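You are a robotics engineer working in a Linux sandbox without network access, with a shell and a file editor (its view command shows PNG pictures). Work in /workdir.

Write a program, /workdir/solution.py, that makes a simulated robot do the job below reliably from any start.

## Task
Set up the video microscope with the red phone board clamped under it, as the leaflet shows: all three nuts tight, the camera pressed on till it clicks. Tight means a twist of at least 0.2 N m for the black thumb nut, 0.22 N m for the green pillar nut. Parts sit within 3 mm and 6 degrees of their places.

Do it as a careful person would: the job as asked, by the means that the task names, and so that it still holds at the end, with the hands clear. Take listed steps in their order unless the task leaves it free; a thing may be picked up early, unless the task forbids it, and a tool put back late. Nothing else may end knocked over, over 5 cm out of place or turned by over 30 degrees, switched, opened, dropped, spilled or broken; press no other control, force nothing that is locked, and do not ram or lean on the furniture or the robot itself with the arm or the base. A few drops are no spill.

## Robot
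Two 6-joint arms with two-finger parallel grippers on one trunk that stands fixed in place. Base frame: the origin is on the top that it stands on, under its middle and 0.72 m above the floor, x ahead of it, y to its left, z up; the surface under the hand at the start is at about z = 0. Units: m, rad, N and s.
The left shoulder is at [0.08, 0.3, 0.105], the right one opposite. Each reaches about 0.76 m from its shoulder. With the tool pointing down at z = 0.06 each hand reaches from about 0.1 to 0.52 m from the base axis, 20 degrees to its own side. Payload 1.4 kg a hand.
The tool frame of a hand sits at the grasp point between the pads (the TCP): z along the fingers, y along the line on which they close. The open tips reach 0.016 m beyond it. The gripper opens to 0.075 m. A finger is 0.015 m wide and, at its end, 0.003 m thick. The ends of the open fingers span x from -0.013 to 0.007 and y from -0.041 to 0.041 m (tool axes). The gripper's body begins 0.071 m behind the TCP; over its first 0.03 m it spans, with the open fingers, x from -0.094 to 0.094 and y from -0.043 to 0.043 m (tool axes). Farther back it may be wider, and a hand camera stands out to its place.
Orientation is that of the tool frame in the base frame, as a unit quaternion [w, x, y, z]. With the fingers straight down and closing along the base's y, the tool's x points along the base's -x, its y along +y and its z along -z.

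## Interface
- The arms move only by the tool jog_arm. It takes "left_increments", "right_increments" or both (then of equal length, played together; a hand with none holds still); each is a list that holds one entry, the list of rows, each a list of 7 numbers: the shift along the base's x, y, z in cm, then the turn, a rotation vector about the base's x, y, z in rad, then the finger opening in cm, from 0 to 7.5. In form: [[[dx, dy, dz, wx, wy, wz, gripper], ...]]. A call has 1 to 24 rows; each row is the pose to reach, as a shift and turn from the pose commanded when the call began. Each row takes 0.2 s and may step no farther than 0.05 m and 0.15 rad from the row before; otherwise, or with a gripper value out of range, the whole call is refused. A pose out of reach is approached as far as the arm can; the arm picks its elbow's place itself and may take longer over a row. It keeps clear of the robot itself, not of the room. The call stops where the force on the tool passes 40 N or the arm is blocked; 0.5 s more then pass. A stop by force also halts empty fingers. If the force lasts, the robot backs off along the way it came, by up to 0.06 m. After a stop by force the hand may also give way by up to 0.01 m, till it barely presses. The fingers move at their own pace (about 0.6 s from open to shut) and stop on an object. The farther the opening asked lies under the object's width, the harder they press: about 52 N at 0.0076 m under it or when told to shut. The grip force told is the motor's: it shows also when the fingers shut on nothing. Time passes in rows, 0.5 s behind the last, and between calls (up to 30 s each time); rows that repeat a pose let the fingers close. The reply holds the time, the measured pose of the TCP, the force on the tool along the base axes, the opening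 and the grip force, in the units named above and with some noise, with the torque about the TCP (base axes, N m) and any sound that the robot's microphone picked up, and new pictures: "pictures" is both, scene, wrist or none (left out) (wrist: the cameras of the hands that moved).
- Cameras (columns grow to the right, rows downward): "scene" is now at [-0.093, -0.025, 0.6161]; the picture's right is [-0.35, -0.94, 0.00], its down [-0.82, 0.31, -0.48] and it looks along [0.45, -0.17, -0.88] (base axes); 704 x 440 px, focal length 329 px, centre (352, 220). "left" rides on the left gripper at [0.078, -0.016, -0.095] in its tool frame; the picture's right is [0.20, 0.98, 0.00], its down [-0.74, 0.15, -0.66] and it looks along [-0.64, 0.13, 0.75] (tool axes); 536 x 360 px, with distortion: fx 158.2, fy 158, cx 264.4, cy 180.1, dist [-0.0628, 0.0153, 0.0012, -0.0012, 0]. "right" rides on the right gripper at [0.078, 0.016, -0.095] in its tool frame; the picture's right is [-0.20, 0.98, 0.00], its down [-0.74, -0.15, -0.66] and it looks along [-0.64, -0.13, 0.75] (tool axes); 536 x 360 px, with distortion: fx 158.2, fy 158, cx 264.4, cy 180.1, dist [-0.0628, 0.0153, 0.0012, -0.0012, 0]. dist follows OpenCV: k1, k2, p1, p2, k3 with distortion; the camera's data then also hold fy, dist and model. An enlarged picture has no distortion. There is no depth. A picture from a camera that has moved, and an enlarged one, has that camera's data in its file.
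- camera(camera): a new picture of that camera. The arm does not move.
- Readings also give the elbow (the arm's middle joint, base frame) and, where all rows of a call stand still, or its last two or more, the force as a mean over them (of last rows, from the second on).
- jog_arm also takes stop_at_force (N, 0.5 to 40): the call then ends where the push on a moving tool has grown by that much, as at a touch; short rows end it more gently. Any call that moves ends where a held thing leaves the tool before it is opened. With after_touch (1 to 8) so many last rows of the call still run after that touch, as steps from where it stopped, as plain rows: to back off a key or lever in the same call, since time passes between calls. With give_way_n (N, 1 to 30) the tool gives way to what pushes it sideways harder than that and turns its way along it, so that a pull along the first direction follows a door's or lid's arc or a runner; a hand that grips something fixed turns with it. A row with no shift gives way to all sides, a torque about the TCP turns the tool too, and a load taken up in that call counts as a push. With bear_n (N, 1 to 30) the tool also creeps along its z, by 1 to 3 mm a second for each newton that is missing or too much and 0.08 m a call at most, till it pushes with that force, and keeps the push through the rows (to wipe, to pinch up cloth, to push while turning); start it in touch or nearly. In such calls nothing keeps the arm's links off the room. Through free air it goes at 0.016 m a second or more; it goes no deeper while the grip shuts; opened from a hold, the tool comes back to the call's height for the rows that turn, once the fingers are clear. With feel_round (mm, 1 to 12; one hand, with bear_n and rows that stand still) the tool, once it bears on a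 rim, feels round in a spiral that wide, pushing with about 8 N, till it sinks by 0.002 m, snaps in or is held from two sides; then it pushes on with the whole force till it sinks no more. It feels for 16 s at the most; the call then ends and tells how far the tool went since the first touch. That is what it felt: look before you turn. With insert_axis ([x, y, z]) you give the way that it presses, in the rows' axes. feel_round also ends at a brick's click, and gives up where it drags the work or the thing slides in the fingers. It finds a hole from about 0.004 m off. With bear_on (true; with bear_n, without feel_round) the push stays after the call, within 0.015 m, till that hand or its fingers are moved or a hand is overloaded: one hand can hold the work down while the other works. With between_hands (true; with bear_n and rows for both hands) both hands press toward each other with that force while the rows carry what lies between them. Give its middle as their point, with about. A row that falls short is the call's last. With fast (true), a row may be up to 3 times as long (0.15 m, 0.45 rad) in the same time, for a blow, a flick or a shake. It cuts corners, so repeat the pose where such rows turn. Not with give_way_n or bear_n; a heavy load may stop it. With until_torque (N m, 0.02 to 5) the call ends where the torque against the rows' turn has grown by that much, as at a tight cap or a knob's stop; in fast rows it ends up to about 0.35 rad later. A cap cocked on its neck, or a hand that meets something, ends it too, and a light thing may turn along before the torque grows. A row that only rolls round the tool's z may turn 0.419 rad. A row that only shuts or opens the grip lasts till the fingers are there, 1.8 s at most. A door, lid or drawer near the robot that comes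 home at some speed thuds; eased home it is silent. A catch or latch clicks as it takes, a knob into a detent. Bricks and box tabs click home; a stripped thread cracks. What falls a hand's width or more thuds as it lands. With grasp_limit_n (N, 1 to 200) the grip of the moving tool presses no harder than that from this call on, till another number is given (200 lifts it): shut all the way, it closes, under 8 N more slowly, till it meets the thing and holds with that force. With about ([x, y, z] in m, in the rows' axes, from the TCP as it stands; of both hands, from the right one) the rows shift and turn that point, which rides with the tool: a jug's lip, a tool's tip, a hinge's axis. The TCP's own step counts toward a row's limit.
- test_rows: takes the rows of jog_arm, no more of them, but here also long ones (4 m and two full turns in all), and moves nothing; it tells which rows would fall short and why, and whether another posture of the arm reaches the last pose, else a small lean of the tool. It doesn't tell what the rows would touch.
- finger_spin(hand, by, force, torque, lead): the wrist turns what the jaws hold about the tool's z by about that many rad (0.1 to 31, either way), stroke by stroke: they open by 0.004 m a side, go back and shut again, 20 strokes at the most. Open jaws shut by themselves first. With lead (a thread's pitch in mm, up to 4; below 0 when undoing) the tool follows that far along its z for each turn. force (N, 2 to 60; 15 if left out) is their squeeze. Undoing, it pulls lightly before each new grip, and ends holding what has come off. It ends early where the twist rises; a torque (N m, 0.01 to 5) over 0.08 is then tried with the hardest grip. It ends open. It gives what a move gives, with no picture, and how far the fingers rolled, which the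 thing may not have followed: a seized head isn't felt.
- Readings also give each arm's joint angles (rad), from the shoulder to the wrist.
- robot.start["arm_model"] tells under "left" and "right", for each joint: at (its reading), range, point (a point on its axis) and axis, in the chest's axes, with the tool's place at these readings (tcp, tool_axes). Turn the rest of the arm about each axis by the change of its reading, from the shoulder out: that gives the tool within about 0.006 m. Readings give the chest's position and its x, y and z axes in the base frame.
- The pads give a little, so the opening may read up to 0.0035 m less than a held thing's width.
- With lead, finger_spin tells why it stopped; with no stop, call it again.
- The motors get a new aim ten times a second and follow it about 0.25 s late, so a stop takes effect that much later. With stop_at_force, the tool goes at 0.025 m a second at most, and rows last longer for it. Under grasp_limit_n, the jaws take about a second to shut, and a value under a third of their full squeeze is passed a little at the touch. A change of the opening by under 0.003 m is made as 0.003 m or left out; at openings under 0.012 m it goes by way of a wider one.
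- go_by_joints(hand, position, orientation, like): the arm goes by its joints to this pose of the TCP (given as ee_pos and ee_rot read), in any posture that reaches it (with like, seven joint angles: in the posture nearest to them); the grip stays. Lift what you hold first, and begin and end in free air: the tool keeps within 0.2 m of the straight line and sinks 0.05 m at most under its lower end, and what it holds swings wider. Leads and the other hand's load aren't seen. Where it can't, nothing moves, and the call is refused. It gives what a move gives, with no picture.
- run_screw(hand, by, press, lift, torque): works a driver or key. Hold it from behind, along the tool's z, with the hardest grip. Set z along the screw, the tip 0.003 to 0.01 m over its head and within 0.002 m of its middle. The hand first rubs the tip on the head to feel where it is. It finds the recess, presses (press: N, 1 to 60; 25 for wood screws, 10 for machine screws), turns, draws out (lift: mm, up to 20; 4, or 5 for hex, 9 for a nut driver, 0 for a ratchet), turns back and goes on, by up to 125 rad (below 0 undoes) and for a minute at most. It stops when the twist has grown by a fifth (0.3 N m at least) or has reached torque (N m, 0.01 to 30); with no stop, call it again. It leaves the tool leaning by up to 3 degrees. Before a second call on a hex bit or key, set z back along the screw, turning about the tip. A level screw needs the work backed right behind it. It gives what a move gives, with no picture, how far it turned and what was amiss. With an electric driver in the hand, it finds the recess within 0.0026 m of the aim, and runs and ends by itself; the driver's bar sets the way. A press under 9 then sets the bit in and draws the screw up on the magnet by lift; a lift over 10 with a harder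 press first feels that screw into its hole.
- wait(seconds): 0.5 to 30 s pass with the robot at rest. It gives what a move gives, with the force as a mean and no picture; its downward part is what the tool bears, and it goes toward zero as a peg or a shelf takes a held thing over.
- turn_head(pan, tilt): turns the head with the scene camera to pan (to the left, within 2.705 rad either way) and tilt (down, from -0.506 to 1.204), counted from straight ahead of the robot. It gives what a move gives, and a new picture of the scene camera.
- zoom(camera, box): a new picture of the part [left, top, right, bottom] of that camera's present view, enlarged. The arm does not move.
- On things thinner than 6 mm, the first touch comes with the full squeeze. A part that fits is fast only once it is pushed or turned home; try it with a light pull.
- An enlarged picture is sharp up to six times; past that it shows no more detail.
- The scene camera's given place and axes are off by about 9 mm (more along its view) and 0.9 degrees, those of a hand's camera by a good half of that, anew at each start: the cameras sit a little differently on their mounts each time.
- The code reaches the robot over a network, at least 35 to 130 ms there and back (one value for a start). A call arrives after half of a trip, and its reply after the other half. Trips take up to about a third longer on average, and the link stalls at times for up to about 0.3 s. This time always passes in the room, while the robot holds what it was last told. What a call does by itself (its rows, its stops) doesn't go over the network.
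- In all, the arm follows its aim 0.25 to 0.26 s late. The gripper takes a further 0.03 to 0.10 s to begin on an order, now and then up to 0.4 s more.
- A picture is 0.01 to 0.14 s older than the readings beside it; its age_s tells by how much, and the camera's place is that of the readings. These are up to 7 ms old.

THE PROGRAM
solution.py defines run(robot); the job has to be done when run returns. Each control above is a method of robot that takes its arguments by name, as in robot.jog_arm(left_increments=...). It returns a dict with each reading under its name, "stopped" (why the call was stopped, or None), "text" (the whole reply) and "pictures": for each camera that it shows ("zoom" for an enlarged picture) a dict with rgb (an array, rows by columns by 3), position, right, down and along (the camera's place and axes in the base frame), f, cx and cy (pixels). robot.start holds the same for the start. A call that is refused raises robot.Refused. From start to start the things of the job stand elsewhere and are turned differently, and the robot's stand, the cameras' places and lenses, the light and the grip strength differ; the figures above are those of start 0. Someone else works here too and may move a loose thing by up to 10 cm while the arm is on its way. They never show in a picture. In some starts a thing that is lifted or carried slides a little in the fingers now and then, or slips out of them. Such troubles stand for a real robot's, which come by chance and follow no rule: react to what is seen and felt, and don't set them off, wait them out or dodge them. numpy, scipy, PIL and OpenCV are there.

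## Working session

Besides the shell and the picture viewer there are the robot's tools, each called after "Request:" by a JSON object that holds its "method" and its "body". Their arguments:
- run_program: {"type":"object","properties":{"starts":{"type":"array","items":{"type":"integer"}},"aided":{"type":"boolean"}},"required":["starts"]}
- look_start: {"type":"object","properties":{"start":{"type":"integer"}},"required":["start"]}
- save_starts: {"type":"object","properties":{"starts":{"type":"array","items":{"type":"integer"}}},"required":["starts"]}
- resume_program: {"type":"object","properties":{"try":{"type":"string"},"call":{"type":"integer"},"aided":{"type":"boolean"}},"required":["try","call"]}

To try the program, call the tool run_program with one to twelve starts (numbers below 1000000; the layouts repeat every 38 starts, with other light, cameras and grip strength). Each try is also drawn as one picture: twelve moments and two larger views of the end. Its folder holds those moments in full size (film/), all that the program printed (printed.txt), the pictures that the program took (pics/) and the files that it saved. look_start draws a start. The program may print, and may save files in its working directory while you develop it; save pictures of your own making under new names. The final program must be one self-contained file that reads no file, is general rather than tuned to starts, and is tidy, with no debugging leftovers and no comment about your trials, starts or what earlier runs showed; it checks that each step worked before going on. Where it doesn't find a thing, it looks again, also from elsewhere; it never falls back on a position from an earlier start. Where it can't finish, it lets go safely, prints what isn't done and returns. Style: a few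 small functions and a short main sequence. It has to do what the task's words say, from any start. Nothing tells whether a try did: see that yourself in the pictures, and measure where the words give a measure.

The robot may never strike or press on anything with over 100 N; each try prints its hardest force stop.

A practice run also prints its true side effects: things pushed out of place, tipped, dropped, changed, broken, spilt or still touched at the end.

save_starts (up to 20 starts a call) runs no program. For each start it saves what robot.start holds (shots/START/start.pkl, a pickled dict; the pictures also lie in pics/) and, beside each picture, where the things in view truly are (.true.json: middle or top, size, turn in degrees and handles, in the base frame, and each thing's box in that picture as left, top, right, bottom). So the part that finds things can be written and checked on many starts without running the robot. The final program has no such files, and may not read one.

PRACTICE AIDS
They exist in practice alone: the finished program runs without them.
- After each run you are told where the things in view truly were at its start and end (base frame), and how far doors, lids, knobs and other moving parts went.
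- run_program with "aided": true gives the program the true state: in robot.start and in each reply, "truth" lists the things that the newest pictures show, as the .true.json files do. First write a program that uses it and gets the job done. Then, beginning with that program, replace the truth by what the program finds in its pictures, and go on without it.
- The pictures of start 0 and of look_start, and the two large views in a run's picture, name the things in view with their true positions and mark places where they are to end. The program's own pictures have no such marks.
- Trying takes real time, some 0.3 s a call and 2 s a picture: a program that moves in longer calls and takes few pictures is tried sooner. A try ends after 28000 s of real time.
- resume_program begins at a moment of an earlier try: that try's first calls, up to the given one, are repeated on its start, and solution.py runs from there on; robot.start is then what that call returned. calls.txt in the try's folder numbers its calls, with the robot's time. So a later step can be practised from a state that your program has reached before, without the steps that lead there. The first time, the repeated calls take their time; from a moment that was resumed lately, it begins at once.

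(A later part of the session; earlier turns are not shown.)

```bash
cd /workdir && cat dev/src/10* dev/src/15* dev/src/20*
```

```text
# ---------------------------------------------------------------- solids

def rect(x0, x1, y0, y1, radius=0.0):
    """A rectangle's outline, anticlockwise, with corners of that radius."""
    x0, x1 = sorted((x0, x1))
    y0, y1 = sorted((y0, y1))
    arc = np.linspace(0, PI / 2, 5 if radius > 3 else 4 if radius else 1)
    corners = (x1 - radius, y1 - radius), (x0 + radius, y1 - radius), (x0 + radius, y0 + radius), (x1 - radius, y0 + radius)
    return np.array([(x + radius * math.cos(a + k * PI / 2), y + radius * math.sin(a + k * PI / 2))
                     for k, (x, y) in enumerate(corners) for a in arc])


def square(side, radius=0.0, x=0.0):
    return rect(x - side / 2, x + side / 2, -side / 2, side / 2, radius)


def disc(radius, x=0.0, y=0.0):
    count = 16 if radius < 6 else 32
    a = np.arange(count) * 2 * PI / count
    return np.c_[np.cos(a), np.sin(a)] * radius * (1 + (PI / count) ** 2 / 3) + (x, y)


class Solid:
    """A convex block between two heights, with holes (outline, floor height) going down from its top."""

    def __init__(self, outline, z0, z1, colour, top=None, holes=(), fillet=0.0, at=None, edges=True, metal=False):
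        self.at = np.eye(4) if at is None else at
        self.colour, self.fillet, self.metal, self.rims = np.array(colour, float), fillet, metal, []
        self.decal = self.at[:3, 2] * (z1 - z0 < 0.3)
        self.corners, self.planes = self.block(outline, outline if top is None else top, z0, z1, 1)
        self.holes = [self.block(hole, hole, floor, z1, -1, floor <= z0)[1] for hole, floor in holes]
        self.middle = (self.corners.max(0) + self.corners.min(0)) / 2
        self.radius = np.linalg.norm(self.corners - self.middle, axis=1).max()
        if not edges:
            self.rims = []

    def block(self, lower, upper, z0, z1, sign, through=True):
        """Corners and planes of the block (sign 1) or of a hole (-1); its edges are added to self.rims."""
        lo, hi = (apply(self.at, np.c_[outline, np.full(len(outline), z)]) for outline, z in ((lower, z0), (upper, z1)))
        lo_next, hi_next = np.roll(lo, -1, 0), np.roll(hi, -1, 0)
        sides = unit(np.cross(hi_next - lo, hi - lo_next))
        up = np.tile(self.at[:3, 2], (len(lo), 1))
        self.rims.append((hi, hi_next, up, sign * sides))
        if through:
            self.rims.append((lo, lo_next, -up, sign * sides))
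        if sign > 0:
            self.rims.append((lo, hi, sides, np.roll(sides, 1, 0)))
        normals = np.r_[sides, up[:1], -up[:1]]
        extra = 0.01 * (sign < 0)
        return np.r_[lo, hi], (normals, np.r_[dots(sides, lo + hi_next) / 2, up[0] @ hi[0] + extra, extra - up[0] @ lo[0]])

    def hit(self, origin, rays):
        """Depth, surface normal and whether that is inside a hole, for rays from one origin."""
        def span(planes):
            normals, offsets = planes
            slope = rays @ normals.T
            t = (offsets - normals @ origin) / np.where(np.abs(slope) < 1e-9, 1e-9, slope)
            enter, leave = np.where(slope < 0, t, -np.inf), np.where(slope >= 0, t, np.inf)
            return enter.max(1), leave.min(1), normals[enter.argmax(1)], normals[leave.argmin(1)]

        near, far, normal, _ = span(self.planes)
        inner = np.zeros(len(rays), bool)
        for hole in self.holes:
            enter, leave, _, wall = span(hole)
            inside = (enter <= near) & (near < leave)
            near, normal, inner = np.where(inside, leave, near), np.where(inside[:, None], -wall, normal), inner | inside
        return np.where((near < far) & (near > 0), near, np.inf), normal, inner


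class Shape:
    """A thing made of solids, with points spread along all their edges."""

    def __init__(self, solids, spacing=1.2):
        self.solids = solids
        self.corners = np.concatenate([s.corners for s in solids])
        self.lo, self.hi = self.corners.min(0), self.corners.max(0)
        self.middle, self.radius = (self.lo + self.hi) / 2, norm(self.hi - self.lo) / 2
        self.centres, self.radii = np.array([s.middle for s in solids]), np.array([s.radius for s in solids])
        self.normals, self.offsets = (np.concatenate(column) for column in zip(*[s.planes for s in solids]))
        self.starts = np.cumsum([0] + [len(s.planes[1]) for s in solids[:-1]])
        rims = [(*rim, *(np.array([trait] * len(rim[0])) for trait in (s.fillet, s.metal, s.decal))) for s in solids for rim in s.rims]
        if rims:
            a, b, n1, n2, fillet, metal, decal = (np.concatenate(column) for column in zip(*rims))
            length = np.linalg.norm(b - a, axis=1)
            count = np.clip(length / spacing + 0.637, 1, 80).astype(int)
            edge = np.repeat(np.arange(len(a)), count)
            share = (np.arange(len(edge)) - np.repeat(np.cumsum(count) - count, count) + 0.5) / count[edge]
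            self.points = a[edge] + (b - a)[edge] * share[:, None]
            self.along, self.n1, self.n2 = unit(b - a)[edge], n1[edge], n2[edge]
            self.fillet, self.metal, self.decal, self.length = fillet[edge], metal[edge], decal[edge], (length / count)[edge]
            self.sketch = self.points[::len(self.points) // 70 + 1]

    def distance(self, points):
        """How far the points are from it at least; its holes count as filled."""
        return np.maximum.reduceat(points @ self.normals.T - self.offsets, self.starts, axis=1).min(1)


class Zone:
    """All within a radius of the stretch from a to b, which lies along an axis."""

    def __init__(self, a, b, radius):
        self.ends, self.radius, self.lo, self.hi = (a, b), radius, np.subtract(a, radius), np.add(b, radius)

    def distance(self, points):
        return np.linalg.norm(points - np.clip(points, *self.ends), axis=1) - self.radius


TABLE_COLOUR = np.array([134.0, 158.0, 149.0])


def cast(scene, origin, rays):
    """Depth, rough colour and index in the scene (a list of (shape, pose); -1 is the table) that the rays meet."""
    depth, colour = np.full(len(rays), np.inf), np.tile(TABLE_COLOUR, (len(rays), 1))
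    owner = np.full(len(rays), -1)
    for index, (shape, T) in enumerate(scene):
        o, d = (origin - T[:3, 3]) @ T[:3, :3], rays @ T[:3, :3]
        toward = shape.centres - o
        near = (d @ toward.T) ** 2 > dots(toward, toward) - shape.radii ** 2
        for k in np.flatnonzero(near.any(0)):
            rows = np.flatnonzero(near[:, k])
            t, normal, inner = shape.solids[k].hit(o, d[rows])
            first = t < depth[rows]
            shade = (0.58 + 0.42 * (normal[first] @ T[2, :3])) * np.where(inner[first], 0.6, 1)
            rows = rows[first]
            depth[rows], colour[rows], owner[rows] = t[first], shape.solids[k].colour * shade[:, None], index
    return depth, colour, owner


# ---------------------------------------------------------------- the kit

WHITE, BLACK, STEEL, GREY = (228, 230, 230), (62, 62, 68), (185, 188, 194), (118, 125, 145)
TEAL, RED, GOLD, ORANGE = (60, 160, 175), (160, 65, 65), (215, 185, 90), (210, 110, 55)
GREEN, BLUE, YELLOW, BRIGHT = (40, 140, 72), (30, 72, 158), (235, 215, 95), (250, 255, 255)
PILLAR_X, PILLAR_TOP, STUD_Y, STUD_TOP = 83.0, 199.0, 66.0, 46.5


def corner_guides(inner, outer, start, z0, z1, colour):
    """The four L-shaped guides round a seat."""
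    legs = (inner[0], outer[0], start[1], outer[1]), (start[0], outer[0], inner[1], outer[1])
    return [Solid(rect(sx * x0, sx * x1, sy * y0, sy * y1), z0, z1, colour, fillet=0.3)
            for sx in (1, -1) for sy in (1, -1) for x0, x1, y0, y1 in legs]


def pin(radius, x, y, z0, z1):
    return Solid(disc(radius, x, y), z0, z1, STEEL, edges=False)


def sleeve(height, colour):
    return Solid(square(30, 2), 0, height, colour, holes=[(square(20.5), 0)], fillet=0.1)


def nut(radius, hub, bore, colour):
    return Shape([Solid(disc(radius), 5, 15, colour, holes=[(disc(bore), 0)], fillet=0.6), Solid(disc(hub), 0, 5, colour, fillet=0.4)])


def stand_shape():
    """Its origin is on the table under the middle of the board's seat, and x points at the pillar."""
    solids = [Solid(rect(-55, 105, -100, 100, 10), 0, 16, WHITE, fillet=1.5),
              *corner_guides((29.2, 52.7), (31.5, 55.5), (16.5, 40.5), 16, 20.6, BLACK),
              Solid(square(20, 0, PILLAR_X), 16, 172, (235, 238, 242), metal=True),
              Solid(square(20, 0, PILLAR_X), 172, 177, (200, 203, 210), top=square(14, 0, PILLAR_X), edges=False),
              pin(4, PILLAR_X, 0, 177, PILLAR_TOP)]
    for side in (1, -1):
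        solids += [Solid(rect(-10, 10, 57.1 * side, 90 * side), 16, 22.6, BLACK, fillet=0.3),
                   pin(3, 0, STUD_Y * side, 22.6, STUD_TOP), pin(2.5, 0, 83 * side, 22.6, 30)]
    return Shape(solids)


STAND = stand_shape()
CRADLE = Shape([Solid(rect(-28, 28, -52, 52, 3), 0, 5, TEAL, fillet=0.3),
                *corner_guides((20.25, 46.2), (23.4, 49.4), (13.3, 39.2), 5, 7, TEAL)])
BOARD = Shape([Solid(rect(-19.9, 19.9, -46, 46, 1.5), 0, 1.7, RED, fillet=0.2), Solid(rect(-14.3, 15.1, 11.7, 35.5), 1.7, 2.6, STEEL),
               Solid(rect(2.5, 15.2, -12.3, 6.6), 1.7, 2.6, STEEL), Solid(rect(-12.8, 1.4, -30.4, -15.9), 1.7, 2.2, BLACK)])
CLAMP = Shape([Solid(rect(-10, 10, -25, 24), 0, 8, GOLD, holes=[(disc(3.6), 0), (disc(3, 0, 17), 0)], fillet=0.3)])
THUMB_NUT, PILLAR_NUT = nut(13.1, 6, 3.3, BLACK), nut(17.1, 7.7, 4.3, GREEN)
LONG_SPACER, SHORT_SPACER = Shape([sleeve(55, BLACK)]), Shape([sleeve(20, ORANGE)])
WASHER = Shape([Solid(disc(16), 0, 5, (195, 198, 208), holes=[(disc(4.6), 0)], fillet=0.3)])
LAMP = Shape([sleeve(22, WHITE), Solid(rect(-56, -15, -8, 8), 0, 12, WHITE, fillet=0.8),
              Solid(disc(29, -PILLAR_X), 0, 16, WHITE, holes=[(disc(18.9, -PILLAR_X), 0)], fillet=0.5),
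              Solid(disc(26.9, -PILLAR_X), 16, 16.2, YELLOW, holes=[(disc(20.9, -PILLAR_X), 16)])])
FOCUS_ARM = Shape([sleeve(40, GREY), Solid(rect(-42, -15, -13, 13), 0, 40, GREY, fillet=1.5),
                   Solid(rect(-60, -42, -9, 9), 0, 18, GREY, fillet=0.5),
                   Solid(disc(26, -PILLAR_X), 0, 18, GREY, holes=[(disc(18.4, -PILLAR_X), 0)], fillet=0.1),
                   Solid(disc(12), -25, 25, BLACK, at=pose((-29, 0, 22), rx(PI / 2)))])
BRACKET = Shape([sleeve(24, BLACK), Solid(rect(-8, 8, -26, -15), 0, 24, BLACK, fillet=0.5),
                 Solid(rect(-10.4, 10.4, -143, -26), 0, 24, BLACK, holes=[(rect(-7.6, 7.6, -140, -28.6), 5)], fillet=0.3)])
LENS = Shape([Solid(disc(18), 0, 35, BLACK), Solid(disc(22), 35, 66.8, BLACK), Solid(disc(22), 66.8, 69.4, BRIGHT),
              Solid(disc(22), 69.4, 75.5, BLACK, fillet=0.3), Solid(disc(12.4), 75.5, 84, BLACK),
              Solid(disc(12.4), 84, 86, STEEL, top=disc(9.7)), Solid(disc(9), 86, 86.1, (45, 55, 125))])
CAMERA = Shape([Solid(disc(22), 0, 26.1, BLUE), Solid(disc(22), 26.1, 27.6, BRIGHT), Solid(disc(22), 27.6, 36, BLUE),
                Solid(disc(22), 36, 40, BLUE, top=disc(19)), Solid(disc(12), 40, 40.1, (80, 80, 88))])
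MONITOR = Shape([Solid(rect(-7, 7, -55, 55), 0, 78, WHITE, fillet=2, metal=True),
                 Solid(rect(23.9, 73.7, -48.8, 48.8), 7, 7.2, (55, 65, 62), at=pose(R=ry(-PI / 2)))])
BLOCK = Shape([Solid(rect(-13, 13, -42, 42, 3), 0, 8, BLACK, fillet=0.5)])
HOLDER = Shape([Solid(rect(-18, 18, -40, 40, 2), 0, 4, BLACK, fillet=0.4),
                *[Solid(rect(7.7 * side, 11 * side, -35, 35), 4, 17, BLACK, fillet=0.4) for side in (1, -1)]])


# ---------------------------------------------------------------- the robot's own shape

FINGER = np.array([[-62, -95, 3.5, 30], [-45, -59.5, 3, 21.9], [-10.9, -27.8, 0.4, 7.8], [16, -5.3, 0, 3.2]])
FINGER_EDGE, TIP = 7.0, 16.0        # FINGER's rows: z, least x, inner and outer face; its other edge is straight


@lru_cache(maxsize=64)
def fingers(opening, grown=0.0):
    """The two fingers in the tool frame."""
    solids = []
    for side in (1, -1):
        levels = [rect(x - grown, FINGER_EDGE + grown, side * (opening / 2 + inner), side * (opening / 2 + outer + grown))
                  for _, x, inner, outer in FINGER]
        solids += [Solid(levels[k], FINGER[k, 0], FINGER[k + 1, 0] + grown * (k == 2), (50, 50, 54), top=levels[k + 1],
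                         fillet=0.8, edges=k > 0 and not grown) for k in range(3)]
    return Shape(solids)


def bar(radius, z0, z1, x=0.0, y=0.0, at=None):
    return Solid(square(2 * radius, radius / 2) + (x, y), z0, z1, BLACK, at=at, edges=False)


PALM = Shape([Solid(rect(-99, 9, -48, 48), -112, -60, BLACK, edges=False), bar(33, -170, -112, -44), bar(44, -255, -165, -44),
              Solid(rect(9, 100, -28, 28), -122, -97, BLACK, edges=False)])
UPPER_LINK, FORE_LINK = Shape([bar(36, -32, 190), bar(50, 190, 305)]), Shape([bar(36, -25, 285, -55)])
WRIST_MOTOR = Shape([Solid(rect(-96, -30, -33, 33), -48, 33, BLACK, edges=False)])
FOOT = Shape([bar(40, 0, 135), Solid(rect(-37, 37, -101, 101), 0, 8, BLACK, edges=False)])
FOOT_ZONE, COLUMN_ZONE = Zone((0, -68, 42), (0, 68, 42), 42), Zone((0, 0, 60), (0, 0, 100), 58)    # the robot keeps out of these
MAST = Shape([bar(54, 0, 15), bar(38, 15, 70), bar(24, 50, 560, at=pose(R=ry(-0.31)))]), pose((14, 0, 0))


@lru_cache(maxsize=64)
def hand_balls(opening, camera_y):
    """Balls (x, y, z, radius) that fill the gripper and its camera, in the tool frame."""
    balls = []
    for z in (14.4, 9, 2, -6, -15, -25, -37, -50):
        x, inner, outer = (np.interp(z, FINGER[:, 0], FINGER[:, k]) for k in (1, 2, 3))
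        r = (outer - inner) / 2
        balls += [(u, side * (opening / 2 + inner + r), z, r) for side in (1, -1)
                  for u in np.linspace(x + r, FINGER_EDGE - r, 3 if z > 0 else 5)]
    balls += [(x, y, -77, 15) for x in np.linspace(-82, -8, 5) for y in (-30, -10, 10, 30)]
    balls += [(x, side * (opening / 2 + 16), -64, 12) for x in (-83, -44, -5) for side in (1, -1)]
    balls += [(-44, 0, -112, 32), (-44, 0, -145, 32), (-82, 0, -102, 14), (-44, 0, -180, 44)]
    return np.array(balls + [(79, camera_y, -97, 13), (92, camera_y, -117, 13), (58, camera_y / 2, -110, 14), (26, 0, -110, 14)])


# ---------------------------------------------------------------- fitting models to pictures

def told_pose(picture):
    """Where the robot says that the picture was taken from."""
    return pose(1000 * np.array(picture['position']), rot(rotvec(np.array([picture['right'], picture['down'], picture['along']]).T)))


class View:
    """An undistorted picture and the pose T of its camera."""

    def __init__(self, picture, T=None):
        self.f, self.centre = picture['f'], np.array([picture['cx'], picture['cy']]) - 0.5
        self.told = told_pose(picture)
        self.T = self.told if T is None else T
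        self.rgb, self.size = picture['rgb'], np.array(picture['rgb'].shape[1::-1])

    def project(self, points):
        v = (points - self.T[:3, 3]) @ self.T[:3, :3]
        return self.f * v[..., :2] / np.maximum(v[..., 2:], 1e-3) + self.centre

    def rays(self, pixels):
        v = (np.asarray(pixels, float) - self.centre) / self.f
        return unit(np.concatenate([v, np.ones_like(v[..., :1])], -1)) @ self.T[:3, :3].T

    def on_level(self, pixels, z):
        rays = self.rays(pixels)
        return self.T[:3, 3] + rays * (z - self.T[2, 3]) / np.minimum(rays[..., 2:], -1e-3)

    def scale(self, point):
        """Pixels per mm at that point."""
        return self.f / max((point - self.T[:3, 3]) @ self.T[:3, 2], 20.0)

    def inside(self, pixels, margin=3):
        return ((pixels > margin) & (pixels < self.size - 1 - margin)).all(-1)

    def colours(self, pixels, blur=0.7):
        """The blurred picture's colours at a table of pixels."""
        at = np.clip(pixels, 0, self.size - 1)
        lo, hi = np.maximum(at.min((0, 1)) - 3 * blur - 2, 0).astype(int), (at.max((0, 1)) + 3 * blur + 3).astype(int)
        crop = cv2.GaussianBlur(self.rgb[lo[1]:hi[1], lo[0]:hi[0]].astype(np.float32), (0, 0), blur)
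        return cv2.remap(crop, (at - lo).astype(np.float32), None, cv2.INTER_LINEAR, borderMode=cv2.BORDER_REPLICATE)


class Edges:
    """Those edge points of a shape at pose T that the view should show, and the change of colour across each."""

    def __init__(self, view, shape, T, others=(), most=420):
        eye = apply(inv(T), view.T[:3, 3])
        sight = unit(shape.points - eye)
        front1, front2 = dots(sight, shape.n1) < 0, dots(sight, shape.n2) < 0
        outline = front1 != front2
        shadowed = (shape.points[:, 2] < 0.2) & (T[2, 3] < 9.5) & (T[2, 2] > 0.9) & ~shape.metal      # the foot of what rests
        mirroring = dots(sight + 0.35 * shape.decal, shape.decal) > 0                                 # a decal seen from far aside
        rows = np.flatnonzero(~shadowed & ~mirroring & (outline | (front1 & (dots(shape.n1, shape.n2) < 0.85))))
        rows = rows[view.inside(view.project(apply(T, shape.points[rows])), 4)]
        seen = view.f * np.linalg.norm(np.cross(shape.along[rows], sight[rows]), axis=1) / np.linalg.norm(shape.points[rows] - eye, axis=1)
        reach = np.cumsum(shape.length[rows] * seen)
        rows = rows[np.diff(reach // max(3.0, reach.max(initial=0) / (2 * most)), prepend=0) > 0]
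        both = shape.n1[rows] + shape.n2[rows]
        grazed = unit(np.cross(shape.along[rows], sight[rows]))
        grazed = np.where(outline[rows, None], grazed * np.sign(dots(grazed, both))[:, None], unit(both))
        rounding = shape.fillet[rows, None] * (grazed - both / (1 + dots(shape.n1[rows], shape.n2[rows]))[:, None])
        sharp = apply(T, shape.points[rows])
        pixels = view.project(sharp)
        tangent = unit(view.project(sharp + 0.1 * shape.along[rows] @ T[:3, :3].T) - pixels)
        normal = tangent[:, ::-1] * (1, -1)
        rays = view.rays(np.concatenate([pixels, pixels + 1.6 * normal, pixels - 1.6 * normal]))
        depth, colour, owner = (a.reshape(3, len(rows), *a.shape[1:]) for a in cast([(shape, T), *others], view.T[:3, 3], rays))
        distance = np.linalg.norm(sharp - view.T[:3, 3], axis=1)
        hidden = (depth[0] < distance - 0.6) | ((owner[1:] > 0) & (depth[1:] < distance - 3)).any(0)
        change = colour[1] - colour[2]
        metal = (shape.metal & outline)[rows]
        plain = metal | (np.linalg.norm(change, axis=1) > 0.16 * colour[1:].mean((0, 2)) + 8)
        keep = ~hidden & plain & (owner[1:] == 0).any(0)
        self.view, self.rows, self.normal, self.change = view, rows[keep], normal[keep], change[keep]
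        self.local, self.outward, self.metal = (shape.points[rows] + rounding)[keep], grazed[keep], metal[keep]

    def match(self, steps):
        """How far these steps of colour across the edges go the expected way; round what shines any way will do."""
        along = np.maximum(dots(steps, unit(self.change)[:, None]), 0)
        return np.where(self.metal[:, None], np.linalg.norm(steps, axis=2), along)

    def jacobian(self, T):
        """Pixels of the points, and how they shift across their edges as T is moved and as the shape swells."""
        view, points = self.view, apply(T, self.local)
        v = (points - view.T[:3, 3]) @ view.T[:3, :3]
        slope = np.c_[self.normal, -dots(self.normal, v[:, :2]) / v[:, 2]] * view.f / v[:, 2:] @ view.T[:3, :3].T
        return view.project(points), np.c_[slope, np.cross(points - T[:3, 3], slope), dots(slope @ T[:3, :3], self.outward)]

    def response(self, pixels, half, blur):
        """How much the picture looks like the expected edge at pixels (points x places x 2); may exceed 1."""
        across = half * self.normal[:, None]
        a, b = self.view.colours(pixels + across, blur), self.view.colours(pixels - across, blur)
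        return self.match(a - b) ** 2 / (np.linalg.norm(a - b, axis=2) + 1e-3) / (6 + 0.075 * (a + b).mean(2))

    def peaks(self, T, reach):
        """Offsets across each edge at which the picture has an edge like it, and their weights."""
        pixels, _ = self.jacobian(T)
        steps = np.arange(-reach, reach + 1.0)
        line = pixels[:, None] + steps[None, :, None] * self.normal[:, None]
        sideways = (self.normal[:, ::-1] * (1.5, -1.5))[:, None]
        profile = sum(np.split(self.view.colours(np.concatenate([line - sideways, line, line + sideways])), 3)) / 3
        slope = profile[:, 2:] - profile[:, :-2]
        along = self.match(slope)
        left, mid, right = along[:, :-2], along[:, 1:-1], along[:, 2:]
        strength = mid ** 2 / (np.linalg.norm(slope[:, 1:-1], axis=2) + 1e-3) / (5 + 0.1 * profile[:, 2:-2].mean(2))
        weight = np.where((mid >= left) & (mid > right), strength ** 2 / (1 + strength ** 2), 0)
        offset = steps[2:-2] + np.clip((right - left) / (2 * (2 * mid - left - right) + 1e-6), -0.5, 0.5)
        best = np.argsort(-weight, axis=1)[:, :5]
        return pixels, np.take_along_axis(offset, best, 1), np.take_along_axis(weight, best, 1)


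@dataclass
class Fit:
    T: np.ndarray
    score: float = 0.0                                      # share of the expected edges that were found
    count: int = 0                                          # edge points in sight
    middle: np.ndarray = None                               # where those lie
    info: np.ndarray = None                                 # inverse covariance from the picture
    pull: np.ndarray = None                                 # info times the move that the picture alone asks for


def search_near(view, shape, T, cov, others):
    """The best pose on a grid over what cov allows round T, and the grid's step in pixels."""
    edges = Edges(view, shape, T, others, most=45)
    if len(edges.local) < 6:
        return T, 0.0
    root = np.linalg.cholesky(cov)
    _, sizes, ways = np.linalg.svd(edges.jacobian(T)[1][:, :6] @ root / math.sqrt(len(edges.local)), full_matrices=False)
    step = 2.5
    while np.prod(2 * np.round(3.2 * sizes / step) + 1) > 4000:
        step *= 1.2
    grid = np.meshgrid(*[np.arange(-n, n + 1) * step / max(size, 1e-6) for size in sizes for n in [round(3.2 * size / step)]])
    grid = np.stack(grid, -1).reshape(-1, 6)
    moves, points = grid @ ways @ root.T, apply(T, edges.local)[:, None]
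    response = edges.response(view.project(points + moves[:, :3] + np.cross(moves[:, 3:], points - T[:3, 3])), 0.7 * step, round(step) / 2)
    best = np.argmax((response ** 2 / (1 + response ** 2)).mean(0) - 0.006 * dots(grid, grid))
    return moved(T, moves[best]), step


def refine(view, shape, T, prior, cov, others=(), reaches=(10, 5)):
    """Moves T till the shape's edges lie on those of the picture; prior and cov tell what was known before.

    The shape may swell or shrink a little, since blur and glare make things look larger or smaller.
    """
    stiffness, swell = np.pad(np.linalg.inv(cov), (0, 1)), 0.0
    for reach in reaches:
        edges = Edges(view, shape, T, others)
        if len(edges.local) < 6:
            return Fit(T)
        (_, offset, weight), J, move = edges.peaks(T, reach + 2), edges.jacobian(T)[1], np.r_[np.zeros(6), swell]
        scale = view.scale(apply(T, edges.local.mean(0)))
        noise = (0.3 ** 2 + (0.08 * scale) ** 2) * max(1, len(J) / 25)
        firmness = np.r_[np.zeros(6), 1 / (0.2 ** 2 + (0.3 / scale) ** 2)]
        for sigma in np.geomspace(max(reach / 2.5, 1.2), 0.9, 7):
            miss = offset - (J @ move)[:, None]
            like = weight * np.exp(-0.5 * (miss / sigma) ** 2)
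            share = like / (like.sum(1, keepdims=True) + 0.12) / (noise * sigma)
            info, pull = (J.T * share.sum(1)) @ J + np.diag(firmness), J.T @ (share * miss).sum(1) - firmness * move
            step = np.linalg.solve(info + stiffness, pull + stiffness @ (np.r_[gap(T, prior), 0] - move))
            move += step
        T, swell = moved(T, move[:6]), move[6]
    support = np.minimum((weight * np.exp(-0.5 * (miss / 1.3) ** 2)).max(1) / 0.6, 1)
    drop_swell = np.c_[np.eye(6), -info[:6, 6] / info[6, 6]]
    return Fit(T, float(support.mean()), len(support), apply(T, edges.local.mean(0)), drop_swell @ info[:, :6], drop_swell @ (pull - info @ step))

def locate(view, shape, T, cov, others):
    """Fits the shape to the picture, wherever cov allows it to be round T."""
    start, step = search_near(view, shape, T, cov, others)
    return refine(view, shape, start, T, cov, others, (round(2 * step) + 2, 5))
```

```bash
cd /workdir && cat dev/src/25*; cat dev/exp/dbg.py dev/exp/main1.py; cat dev/t_cal2.py
```

```text
# ---------------------------------------------------------------- finding things by colour and outline

def tones(rgb):
    """Colours as two ratios and a brightness, all logarithmic."""
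    v = np.log(np.asarray(rgb, np.float32) + 15)
    return np.stack([v[..., 0] - v[..., 1], v[..., 2] - v[..., 1], v.max(-1)], -1)


def likeness(seen, expected):
    """How well tones agree, from 0 to 1; shade and shine change a colour's depth more than its hue."""
    d, depth = seen - expected, np.hypot(expected[..., 0], expected[..., 1])
    width = 0.085 + 0.07 * (expected[..., 2] < 4.35)
    deeper = dots(d[..., :2], unit(expected[..., :2])) ** 2
    hue = (dots(d[..., :2], d[..., :2]) - deeper) / (width + 0.17 * depth) ** 2
    return np.exp(-0.5 * (hue + deeper / (width + 0.36 * depth) ** 2 + (d[..., 2] / 0.5) ** 2))


def is_mat(seen):
    d = seen - tones(TABLE_COLOUR)
    return (np.hypot(d[..., 0], d[..., 1]) < 0.075) & (d[..., 2] > -0.9) & (d[..., 2] < 0.4)


TABLE_GRID = np.array([(x, y, 0.0) for x in range(-60, 760, 20) for y in range(-900, 700, 20)])


class Survey:
    """A wide view of the table, and which of its pixels show the bare mat, the robot, or a thing already found."""

    def __init__(self, camera, view, robot_bodies):
        self.camera, self.view, self.bodies = camera, view, robot_bodies
        self.robot = np.zeros(view.rgb.shape[:2], bool)
        for shape, T in robot_bodies:
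            for solid in shape.solids:
                self.robot |= self.outline(solid, T, 3)
        colours = self.lookup(view.rgb, view.project(TABLE_GRID[view.inside(view.project(TABLE_GRID))]))
        mat = TABLE_COLOUR
        for width in (0.09, 0.06, 0.04):
            alike = colours[np.hypot(*(tones(colours) - tones(mat))[:, :2].T) < width]
            mat = np.median(alike, axis=0) if len(alike) else mat
        self.rgb = cv2.transform(cv2.GaussianBlur(view.rgb, (0, 0), 1.0), np.diag(TABLE_COLOUR / mat))
        self.mat = np.concatenate([is_mat(tones(rows)) for rows in np.array_split(self.rgb, 12)])
        self.explained, self.covered = self.robot.copy(), np.zeros_like(self.robot)

    def outline(self, solid, T, margin):
        mask, corners = np.zeros(self.robot.shape, np.uint8), apply(T, solid.corners)
        corners = corners[(corners - self.view.T[:3, 3]) @ self.view.T[:3, 2] > 15]
        if len(corners):
            hull = cv2.convexHull(np.clip(self.view.project(corners), -20000, 20000).astype(np.int32))
            cv2.fillConvexPoly(mask, hull, 1)
            cv2.polylines(mask, [hull], True, 1, int(2 * margin * self.view.scale(corners.mean(0))) + 1)
        return mask > 0

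    def explain(self, shape, T):
        for solid in shape.solids:
            mask = self.outline(solid, T, 4)
            self.covered |= mask
            self.explained[mask] |= likeness(tones(self.rgb[mask]), tones(0.85 * solid.colour)) > 0.1

    def lookup(self, image, pixels):
        at = np.clip(np.round(pixels).astype(int), 0, self.view.size - 1)
        return image[at[..., 1], at[..., 0]]

    def blots(self):
        """Places on the table and areas of the patches that show neither the mat nor anything known."""
        odd = cv2.morphologyEx(np.uint8(~(self.mat | self.covered | self.robot)), cv2.MORPH_OPEN, np.ones((5, 5)))
        _, _, stats, centres = cv2.connectedComponentsWithStats(odd)
        places = self.view.on_level(centres[1:], 5.0)
        return places, stats[1:, cv2.CC_STAT_AREA] / np.array([self.view.scale(place) for place in places]) ** 2

    def candidates(self, shape, lie, turns, most):
        """Places where the shape's colours fill the space over its footprint and the mat lies round it, the likeliest first."""
        middle, floor, cells = apply(lie, shape.middle), apply(lie, shape.corners)[:, 2].min(), int(1.3 * shape.radius / 3) + 4
        patch = np.stack(np.meshgrid(*[3.0 * np.arange(-cells, cells + 1)] * 2, [-3000]), -1).reshape(-1, 3)
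        depth = cast([(shape, lie)], middle + 3000 * UP, unit(patch))[0].reshape(2 * cells + 1, -1)
        footprint = np.isfinite(depth)
        height = np.median(middle[2] - floor + 3000 - depth[footprint])
        grid = np.stack(np.meshgrid(np.arange(-80, 800, 3.0), np.arange(-950, 750, 3.0), floor), -1)[:, :, 0]
        colours = {tuple(solid.colour) for solid in shape.solids if solid.radius > 0.3 * shape.radius} - {BRIGHT}
        like, mat, sighted = np.ones(grid.shape[:2], np.float32), np.zeros(grid.shape[:2], np.float32), False
        for share in (0.2, 0.5, 0.85) if height > 12 else (0.7,):
            pixels = self.view.project(grid + UP * share * height)
            seen, bare = tones(self.lookup(self.rgb, pixels)), self.lookup(self.mat, pixels)
            known = ~self.lookup(self.explained, pixels) & self.view.inside(pixels)
            alike = np.max([likeness(seen, tones(0.85 * np.array(colour))) for colour in colours], 0)
            like = np.where(known, np.minimum(like, ndimage.grey_closing(2 * alike * ~bare, 3)), like)
            mat, sighted = np.maximum(mat, np.where(known, bare, 0.4)), sighted | known
        away = 3 * ndimage.distance_transform_edt(~footprint) - 0.2 * height
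        strength = np.zeros(like.shape)
        for turn in turns:
            inner, rim = (ndimage.rotate(mask / mask.sum(), -math.degrees(turn), reshape=False, order=1) for mask in (footprint, (away > 2) & (away < 11)))
            filled, unseen = cv2.filter2D(like * sighted, -1, inner), cv2.filter2D(np.float32(~sighted), -1, inner)
            filled += np.minimum(0.4 * unseen, filled) - 0.7 * cv2.filter2D(like * sighted, -1, rim)
            strength = np.maximum(strength, filled * np.minimum(1.6 * cv2.filter2D(mat, -1, rim), 1))
        peaks = (strength == ndimage.maximum_filter(strength, int(shape.radius / 3) + 3)) & (strength > max(0.05, 0.3 * strength.max()))
        return grid[peaks][np.argsort(-strength[peaks])[:most]]

    def agreement(self, shape, T, shifts):
        """How much the picture looks like the shape at T, for each of these level shifts."""
        view, middle = self.view, apply(T, shape.middle)
        corners, rim = view.project(apply(T, shape.corners)), 5 * view.scale(middle)
        lo, hi = corners.min(0) - rim, corners.max(0) + rim
        step = math.sqrt(np.prod(hi - lo) / 400)
        pixels = np.stack(np.meshgrid(np.arange(lo[0], hi[0], step), np.arange(lo[1], hi[1], step)), -1)
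        _, colour, owner = cast([(shape, T)], view.T[:3, 3], view.rays(pixels.reshape(-1, 2)))
        inside = (owner == 0).reshape(pixels.shape[:2])
        distance, nearest = ndimage.distance_transform_edt(~inside, return_indices=True)
        used = distance <= max(rim / step, 1)
        expected, inside = tones(colour).reshape(*inside.shape, 3)[nearest[0], nearest[1]][used], inside[used]
        at = pixels[used] + (view.project(middle + shifts) - view.project(middle))[:, None]
        like = likeness(tones(self.lookup(self.rgb, at)), expected) * ~self.lookup(self.mat, at)
        like = np.where(self.lookup(self.explained, at) | ~view.inside(at, 0), 0.25, like)
        return like[:, inside].mean(1) - 0.7 * like[:, ~inside].mean(1)

    def find(self, thing, lie, others):
        """The best fit of a thing that lies so, turned any way, with its merit. What has fallen may lie aslant or on top of something."""
        shape, symmetry, aslant = thing.shape, thing.symmetry if lie[2, 2] > 0.7 else 1, 0.012 + 0.09 * thing.dropped
        reach = np.linspace(-1, 1, 9) * max(0.22 * shape.radius, 6)
        shifts = np.array([(x, y, 0) for x in reach for y in reach])
        turns = np.arange(0, 2 * PI / symmetry - 0.01, min(11 / shape.radius, 0.26))
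        guesses = []
        for place in self.candidates(shape, lie, turns, 6):
            for turn in turns:
                T = pose(R=rz(turn)) @ lie
                T[:2, 3] += (place - apply(T, shape.middle))[:2]
                agreement = self.agreement(shape, T, shifts)
                guesses.append((agreement.max(), pose(shifts[agreement.argmax()]) @ T))
        best, tried = (0.0, None), []
        for _, T in sorted(guesses, key=lambda guess: -guess[0]):
            if len(tried) < 6 and all(norm(gap(T, U) * (1, 1, 1, 0, 0, 30)) > 14 for U in tried):
                tried.append(T)
                T = pose(shifts[self.agreement(shape, T, shifts).argmax()]) @ T
                doubt = max(2.5, 0.04 * shape.radius)
                cov = spread((doubt, doubt, 2 + 6 * thing.dropped), (aslant, aslant, 0.07 if len(turns) > 1 else 0.001))
                fit = locate(self.view, shape, T, cov, others)
                merit = fit.score * self.agreement(shape, fit.T, np.zeros((1, 3)))[0] * (fit.count > 12)
                best = max(best, (merit, fit), key=lambda found: found[0])
        return best


# ---- development instrumentation
import re, pickle, time, base64, zlib, traceback, sys
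np.set_printoptions(precision=2,suppress=True,linewidth=200)
class D: fits=[]; calls=0; log=open('dbg.txt','w'); n=0; pics=True; truth={}; t=0; bench=None; last=None
def L(*a): D.log.write(f'[{D.calls} {D.t:.0f}s] '+' '.join(map(str,a))+'\n'); D.log.flush()
class Spy:
    def __init__(s,r): s.__dict__['r']=r
    def __getattr__(s,k):
        f=getattr(s.r,k)
        if not callable(f) or k=='Refused': return f
        def g(**kw):
            o=f(**kw); D.calls+=1; D.t=o.get('time',D.t)
            if k!='zoom': D.last=o
            if D.t>globals().get('LIMIT',3000): raise RuntimeError('time limit')
            for t in o.get('truth',[]):
                c=1000*np.array(t['centre']); old=D.truth.setdefault(t['name'],[])
                if old and min(norm(c-u) for u in old)>12 and not any(a.held and key_of(a.held)==TRUTH.get(t['name'],[0])[0] for a in (D.bench.arms if D.bench else [])): L('MOVED',t['name'],c.round(),t['foot_top_z'])
                if not old or min(norm(c-u) for u in old)>12: old.append(c)
            if k!='zoom':
                odd=[l for l in o['text'].split('\n') if l.strip() and not re.match(r'(left|right)_(ee_pos|ee_rot|ft_force|torque|width|grasp_force|joint angles|elbow|mean force)|chest|head|time|stops so far|truth|taken|(left|right) joints allow',l)]
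                if odd: L('TEXT',k,odd)
            return o
        return g
def overlay(view,items,others=()):
    im=np.clip(view.rgb,0,255).astype('u1')[:,:,::-1].copy()
    for k,(shape,T) in enumerate(items):
        e=Edges(view,shape,T,[it for j,it in enumerate(items) if j!=k]+list(others))
        if len(e.local)==0: continue
        px,off,w=e.peaks(T,5); good=(w*np.exp(-0.5*(off/1.3)**2)).max(1)>0.3
        for u,g in zip(px,good): cv2.circle(im,(int(round(u[0])),int(round(u[1]))),1,(0,255,0) if g else (0,0,255),-1)
    return im
def fmt(g): return '('+' '.join(f'{v:.1f}' for v in g[:3])+' | '+' '.join(f'{math.degrees(v):.1f}' for v in g[3:])+')'
_locate=locate
def locate(view,shape,T,cov,others):
    f=_locate(view,shape,T,cov,others); D.fits.append((f,T,cov,others)); del D.fits[:-2]; return f
_see=Bench.see
_learn=Bench.learn
def learn(self,camera,thing,fit): D.used=fit; return _learn(self,camera,thing,fit)
Bench.learn=learn
def see(self,view,camera,thing,*a,**k):
    D.fits=[]; D.used=None
    ok=_see(self,view,camera,thing,*a,**k); far=len(D.fits)>1 and D.used is D.fits[1][0]; f,T,cov,others=D.fits[far]; D.n+=1
    if far: L(f'FAR #{D.n}',camera.name[0],thing.name,f'{D.fits[0][0].score:.2f}/{D.fits[0][0].count} -> {f.score:.2f}/{f.count}',fmt(gap(T,f.T)))
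    L(f'see#{D.n} {camera.name[0]} {thing.name}: {"ok" if ok else "NO"} sc {f.score:.2f} n {f.count} moved',fmt(gap(T,f.T)),'sd',fmt(np.sqrt(np.diag(cov))),f'px/mm {view.scale(thing.middle):.1f}')
    if ok and camera.name and thing.name!='fingers' and view.rgb.shape[1]<1000:
        nm=lambda sh: next((k for k,v in SHAPES.items() if v is sh),None) or ('fingers',sh.solids[0].corners[:,1].min()*2-6,1.5)
        with open('obs.pkl','ab') as fo: pickle.dump(dict(n=D.n,name=thing.name,shape=nm(thing.shape),cam=camera.name,jpg=cv2.imencode('.jpg',np.clip(view.rgb,0,255).astype('u1'),[1,95])[1],f=view.f,centre=view.centre,C=view.T,T=f.T,cov=cov,others=[(nm(sh),U) for sh,U in others]),fo)
    if D.pics:
        im=overlay(view,[(thing.shape,f.T)],others); cv2.putText(im,f'{D.n} {thing.name} {f.score:.2f}',(4,16),0,0.55,(255,0,255),2); cv2.imwrite(f's{D.n:04d}.jpg',im,[1,85])
    return ok
Bench.see=see
_find=Survey.find
def find(self,*a,**k):
    m,f=_find(self,*a,**k); L(f'  find merit {m:.2f}',f.T[:3,3].round() if f else None); return m,f
Survey.find=find
TRUTH={'teal board cradle':('cradle',90,(0,0)),'red phone board':('board',90,(0,0)),'gold board clamp':('clamp',-90,(0,-0.5)),'black thumb nut':('thumb',0,(0,0)),'green pillar nut':('green',0,(0,0)),
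'thick silver washer':('washer',0,(0,0)),'long black spacer':('long',0,(0,0)),'short orange spacer':('orange',0,(0,0)),'white ring lamp':('lamp',90,(-48.5,0)),'grey focus arm':('focus',90,(-47,0)),
'black monitor bracket':('bracket',90,(0,-64)),'black zoom lens':('lens',0,(0,0)),'blue microscope camera':('camera',0,(0,0)),'small white monitor':('monitor',90,(0,0))}
def truth_pose(t):
    n,dy,m=TRUTH[t['name']]; R=rz(math.radians(t['yaw']+dy)); p=1000*np.array(t['centre'],float); p[2]=1000*t['foot_top_z'][0]
    return n,pose(p-R@[m[0],m[1],0],R)
def key_of(p): return next((k for k in ('holder','cradle','board','clamp','thumb','green','washer','long','orange','lamp','focus','bracket','lens','camera','monitor') if k in p.name),'')
def compare(bench,things):
    tr=[truth_pose(t) for t in bench.robot.camera(camera='scene').get('truth',[]) if t['name'] in TRUTH]
    for p in things:
        c=[T for n,T in tr if n==key_of(p)]
        if c:
            T=min(c,key=lambda T:norm(T[:3,3]-p.T[:3,3])); e=gap(T,p.T); s=2*PI/p.symmetry; e[5]=(yaw_of(p.T)-yaw_of(T)+s/2)%s-s/2; e[3:5]=0
            L('TRUTH',p.name,'at',T[:3,3].round(),'err',fmt(e))
SHAPES={k:v for k,v in globals().items() if isinstance(v,Shape)}
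def save(name,state):
    import io
    class P(pickle.Pickler):
        def persistent_id(s,o):
            if isinstance(o,Spy): return 'robot'
            if isinstance(o,Shape): return next((k for k,v in SHAPES.items() if v is o),'STAND')
            if isinstance(o,dict) and hasattr(o.get('rgb'),'shape'): return ('lens',{k:(v if k!='rgb' else v.shape) for k,v in o.items()})
            if isinstance(o,Survey): return ('none',)
            if isinstance(o,Clutter): return ('clutter',o.height.astype('u1'))
            if type(o).__module__==Bench.__module__ and False: return None
            if isinstance(o,type) and o.__module__==Bench.__module__: return ('class',o.__name__)
    f=io.BytesIO(); P(f,2).dump(state); open(f'ck_{name}_{D.calls}.z','wb').write(zlib.compress(f.getvalue())); L('CHECKPOINT',name,D.calls)
def restore(robot,blob):
    import io
    cache={}
    class U(pickle.Unpickler):
        def persistent_load(s,i):
            if i=='robot': return robot
            if isinstance(i,str): return SHAPES[i]
            if i[0]=='none': return None
            if i[0]=='class': return globals()[i[1]]
            if i[0]=='lens': return dict(i[1],rgb=np.zeros(i[1]['rgb'],'u1'))
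            c=Clutter.__new__(Clutter); c.set_heights(i[1].astype(int)); return c
    bench,stand,parts=U(io.BytesIO(zlib.decompress(base64.b64decode(blob)))).load()
    class B:
        belief=Belief(); things=[]
        def add(s,t): s.things.append(t); return t
    b=B(); b.stand=b.add(Thing(b.belief,'stand',STAND)); bench.stand=stand
    for t in bench.things: t.__dict__.setdefault('seated',False); t.__dict__.setdefault('dropped',False)
    bench.arms[1].other,bench.arms[0].other=bench.arms
    add_kit(b); bench.plan=None
    for a in bench.arms: a.foot=pose((60,300*SIDE[a.hand],0))
    for p,n in zip(parts,b.things[1:]):
        host=p.seat.host; p.pinches=n.pinches; p.failed=[]; p.seat=replace(n.seat,host=host)
        for k,v in n.__dict__.items(): p.__dict__.setdefault(k,v)
    bench.surveys=[]; keep=bench.clutter; Clutter.__init__=lambda s,_: s.set_heights(keep.height)
    return bench,stand,parts
def errs(bench):
    for a in bench.arms: L(a.hand,'joint err mrad',(a.errors[:6]*1000).round(),'sd',(1000*np.sqrt(np.diag(bench.belief.P)[a.slot][:6])).round(),'cam',a.camera.local[:3,3])
    L('head',fmt(gap(np.eye(4),bench.head.local)))

_read=Arm.read
def read(s,r):
    _read(s,r); s.force=np.array(r.get(s.hand+'_mean force',r[s.hand+'_ft_force'])); s.torque=np.array(r[s.hand+'_torque']); s.squeeze=r[s.hand+'_grasp_force']
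Arm.read=read
_settle=Arm.settle
def settle(self,T,*a,**k):
    n=D.calls; r=_settle(self,T,*a,**k); L('  settle',self.hand[0],D.calls-n,'calls, miss',fmt(gap(T,self.T)),'F',self.force,'sag',(1000*self.sag).round() if self.sag.any() else ''); return r
Arm.settle=settle
_grip=Arm.grip
def grip(self,*a,**k):
    _grip(self,*a,**k); L('  grip',a,f'width {self.width:.1f} squeeze {self.squeeze}')
Arm.grip=grip
def plan_str(part,pl): return f"{pl.arm.hand} pinch {part.pinches.index(pl.pinch)} tilt {math.degrees(math.asin(-pl.grasp[2,0])):.0f}{'s%.0f'%math.degrees(pl.skew) if pl.skew else ''} drop {pl.drop:.0f} sweep {math.degrees(pl.sweep):.0f} cost {pl.cost:.1f}"
def snap(bench,name,pts,cam=None):
    v=(cam or bench.head).zoom(pts,15); cv2.imwrite(name+'.jpg',np.clip(v.rgb,0,255).astype('u1')[:,:,::-1])
_Survey=Survey.__init__; VIEWS=[]
def _init(s,camera,view,bodies):
    _Survey(s,camera,view,bodies); b=D.bench
    if b is None or not hasattr(b.robot,'camera'): return
    VIEWS.append(dict(cam=camera.name,rgb=cv2.imencode('.jpg',np.clip(view.rgb,0,255).astype('u1')[:,:,::-1],[1,97])[1],f=view.f,centre=view.centre,T=view.told,q=[a.q for a in b.arms],truth=b.robot.camera(camera=camera.name).get('truth',[])))
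    pickle.dump(VIEWS,open('views.pkl','wb'))
Survey.__init__=_init
L('WALL',time.strftime('%H:%M:%S'))
def off(plan):
    part=plan.part; return fmt(min((gap(g,part.T) for g in (plan.goal,part.seat.T)),key=lambda e:norm(e[3:])))
def _trace(name,method):
    f=globals()[name]
    def g(*a,**k):
        plan=next(x for x in a if isinstance(x,Plan)); arm=plan.arm; _s=getattr(arm,method); n=D.calls
        def send(*b,**kk):
            try: _s(*b,**kk)
            finally:
                if name!='screw_down' or arm.opening==0: L(f'    {name}: off',off(plan),'aim',gap(arm.T,arm.aimed)[:3].round(1),'F',arm.force,'T',arm.torque if name!='slide' else '',f'w {arm.width:.1f}')
        setattr(arm,method,send)
        try: r=f(*a,**k); L('  ',name.upper(),D.calls-n,f'drop {plan.drop:.0f}'); return r
        finally: delattr(arm,method)
    globals()[name]=g
_trace('slide','line'); _trace('screw_down','send'); _trace('press_on','send')
_wiggle=wiggle
def wiggle(bench,plan,T,size,depth,hopping=False):
    _wiggle(bench,plan,T,size,depth,hopping); L('WIGGLE' if size==4 else 'TAMP' if size>4 else 'ROCK',key_of(plan.part),'hop' if hopping else 'ros',off(plan),f'level {plan.part.seat.snug:.1f} rest {resting_height(plan):.1f} F',plan.arm.force)
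_lay=lay; OFFSET=0; D.forced=[]
def force(plan,h):
    if OFFSET and D.forced.count(plan.part.name)<(1 if plan.part.shape is BOARD else REPEAT):
        D.forced.append(plan.part.name); e=np.random.default_rng().normal(0,OFFSET,3); plan.arm.glide(over(plan.part,moved(plan.goal,np.array([e[0],e[1],0,0,0,e[2]/70])),h)); L('FORCED',e); return True
def lay(bench,plan):
    n=D.calls; _lay(bench,plan); L('LAID',D.calls-n,off(plan)); force(plan,3)
_enter=enter; _slide=slide; REPEAT=1
def enter(bench,plan):
    D.skip=plan.part.shape is CRADLE and force(plan,5.5)
    if not D.skip: _enter(bench,plan)
def slide(bench,plan):
    if not D.skip: _slide(bench,plan)
_push=push_edge
def push_edge(bench,part,point,way,distance):
    L('PUSH',point[:2],f'{distance:.1f}'); _l=Arm.line
    def line(s,T,step=25.0,**k):
        _l(s,T,step,**k)
        if step==0.8: L('    pushed',s.hand[0],fmt(gap(T,s.T)),'F',s.force)
    Arm.line=line
    try: return _push(bench,part,point,way,distance)
    finally: Arm.line=_l
_beside=beside_stud
def beside_stud(plan,k):
    _r=plan.arm.relax
    def relax(): L('FELT',off(plan),'F',plan.arm.force); _r()
    plan.arm.relax=relax
    try: return _beside(plan,k)
    finally: del plan.arm.relax
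_choose=choose
def choose(bench,part):
    t=time.process_time(); plan=_choose(bench,part); part=plan.part; L('=====',part.name,plan_str(part,plan),'' if plan.stopover is None else f'STOPOVER {plan.stopover[:2,3]}','from',part.T[:3,3].round(),f'cpu {time.process_time()-t:.0f}'); return plan
_lift=lift
def lift(bench,plan): _lift(bench,plan); L('in hand',fmt(gap(inv(plan.grasp),plan.part.local)))
_find_again=find_again
def find_again(bench,thing):
    L('SEARCH',thing.name); n=len(VIEWS); _find_again(bench,thing); L('FOUND',thing.name,thing.T[:3,3].round(),f'up {thing.T[2,2]:.2f}','views',len(VIEWS)-n)
def truth_of(bench,part,cam):
    return [t for t in (bench.robot.camera(camera=cam).get('truth',[]) if TRUE else []) if TRUTH.get(t['name'],[0])[0]==key_of(part) and norm(1000*np.array(t['centre'])[:2]-part.middle[:2])<25]
_check=check
def check(bench,plan):
    part=plan.part; _check(bench,plan); L('RESULT',part.name,part.seated,off(plan),*[f"TRUE {(1000*np.array(t['foot_top_z'])).round()}" for t in truth_of(bench,part,plan.arm.hand)])
def print(*a):
    L('TROUBLE',*a,'in',[f.name for f in traceback.extract_tb(sys.exc_info()[2]) if f.name not in ('g','install','advance')]); D.troubles+=1
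    if D.troubles>TROUBLES: raise RuntimeError('too many troubles')
DROP=[]; _send=Arm.send
def send(s,path,**k):
    p=s.held
    if p and key_of(p) in DROP and sys._getframe(1).f_code.co_name=='swing':
        DROP.remove(key_of(p)); n=min(int(np.random.default_rng().uniform(3,16)),len(path))
        _send(s,path[:n]); L('TROUBLE forced drop',p.T[:3,3].round()); s.opening=s.width+7; _send(s,[path[n-1]]*2); s.opening=0; return _send(s,[path[n-1]]*5)
    return _send(s,path,**k)
Arm.send=send
_attend=attend
def attend(bench,plan):
    _attend(bench,plan); w=plan.arm.other.camera.T[:3,3]-plan.part.seat.T[:3,3]-UP*plan.part.seat.entry; L('attend',f'{norm(w):.0f} mm {math.degrees(math.asin(unit(w)[2])):.0f} deg')
D.troubles=0; TRUE=True; TROUBLES=12; TODO=range(16)
def run(robot):
    robot=Spy(robot)
    try:
        if BLOB: bench,stand,parts=restore(robot,BLOB); D.calls=CALL; D.bench=bench
        else:
            D.bench=bench=Bench(robot); add_kit(bench); parts=bench.parts; stand=bench.stand
            for a in bench.arms: rise(a)
            survey_table(bench); L('MISSING',[t.name for t in bench.things if not t.found])
            if not stand.found: find_again(bench,stand)
            calibrate(bench); L('STAND',stand.T[:2,3].round(),round(math.degrees(yaw_of(stand.T))))
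        for k,part in enumerate(parts):
            if part.seated or k not in TODO: continue
            save(str(k),(bench,stand,parts))
            try:
                install(bench,part)
                for _ in range((REPEAT-1)*(OFFSET>0 and k==0)): part.seated=False; part.failed=[]; install(bench,part)
            except Hopeless as t:
                L('TROUBLE',t)
                if k in (0,6,7,8,9,10) or any(a.held for a in bench.arms): raise
                L('SKIP',part.name)
        save('end',(bench,stand,parts)); finish(bench)
        L('DONE',f'cpu {time.process_time():.0f}',time.strftime('%H:%M:%S'))
    except Exception: L('FAILED',traceback.format_exc()); sys.stdout.write(traceback.format_exc()[-150:])
__name__='x'; exec(open('/workdir/dev/t_cal.py').read())
def frames(hand,q):
    sh,el,wr,root,T=links(hand,q); R=rz(q[0]); R4=R@ry(q[1:4].sum())
    return [pose((60,300*SIDE[hand],60)),pose(sh,R),pose(el,R@ry(q[1])),pose(wr,R@ry(q[1]+q[2])),pose(root,R4),pose(root,R4@rx(q[4])),T]
def feats(o):
    r,cov,Jq,Jc=rows(o); q=o['q']+o['off0']; F={}; S=o['S']
    F['const']=(Jq,[.04]*6); F['cam']=(Jc,[3]*3+[.01]*3); F['stand']=(np.eye(6),[2,2,.3,.001,.001,.01])
    G=[-lever(S[:3,3]-f[:3,3])@both(f[:3,:3]) for f in frames(o['hand'],q)]
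    F['basepos']=(G[0][:,:3],[4]*3); F['baserot']=(G[0][:,3:],[.02]*3)
    F['linkpos']=(np.hstack([g[:,:3] for g in G[1:6]]),[3]*15); F['linkrot']=(np.hstack([g[:,3:] for g in G[1:6]]),[.015]*15)
    F['scale']=(Jq*q,[.03]*6); F['ecc']=(np.hstack([Jq*np.sin(q),Jq*np.cos(q)]),[.02]*12); F['ecc2']=(np.hstack([Jq*np.sin(2*q),Jq*np.cos(2*q)]),[.01]*12)
    F['tau']=(Jq*o['tau'],[1e-4,.003,.003,.02,.03,.05]); F['sign']=(Jq*np.tanh(o['tau']/[1,.3,.3,.05,.03,.01]),[1e-4,.01,.01,.01,.01,.01])
    F['way']=(Jq*np.sign(o['way'])*(1-o['shaken']),[.006]*6)
    return r,cov+Jq@np.diag(NOISE**2)@Jq.T,F
NOISE=np.array([2,1,1,1.5,1.5,2])/1000
def fit(data,groups,show=False):
    A=[];b=[]
    for r,cov,F in data:
        Wt=np.linalg.inv(np.linalg.cholesky(cov)); A.append(Wt@np.hstack([F[g][0]*F[g][1] for g in groups])); b.append(Wt@r)
    A=np.vstack(A); b=np.concatenate(b); H=A.T@A+np.eye(A.shape[1]); x=np.linalg.solve(H,A.T@b); res=b-A@x
    if show:
        k=0; sd=np.sqrt(np.diag(np.linalg.inv(H)))
        for g in groups:
            s=np.array(data[0][2][g][1]); n=len(s); u=np.where(s<0.2,1000,1)*s; print('     ',g,' '.join(f'{a:.1f}({c:.1f})' for a,c in zip(x[k:k+n]*u,sd[k:k+n]*u))); k+=n
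    return (res@res)/len(res), res@res+x@x+np.linalg.slogdet(H)[1]
base=['const','cam','stand']; ALL=['basepos','baserot','linkpos','linkrot','scale','ecc','ecc2','tau','sign','way']
DATA={(run,hand):[feats(o) for o in load(run,hand)] for run in sys.argv[1:] for hand in SIDE}
if not os.environ.get('QUIET'):
  for key,data in DATA.items():
    gs=list(base); out=[f'{fit(data,gs)[0]:.1f}']
    for _ in range(5):
        g=min((g for g in ALL if g not in gs),key=lambda g:fit(data,gs+[g])[1]); gs.append(g); c,e=fit(data,gs); out.append(f'+{g} {c:.2f}/{e:.0f}')
    print(key,*out)
```

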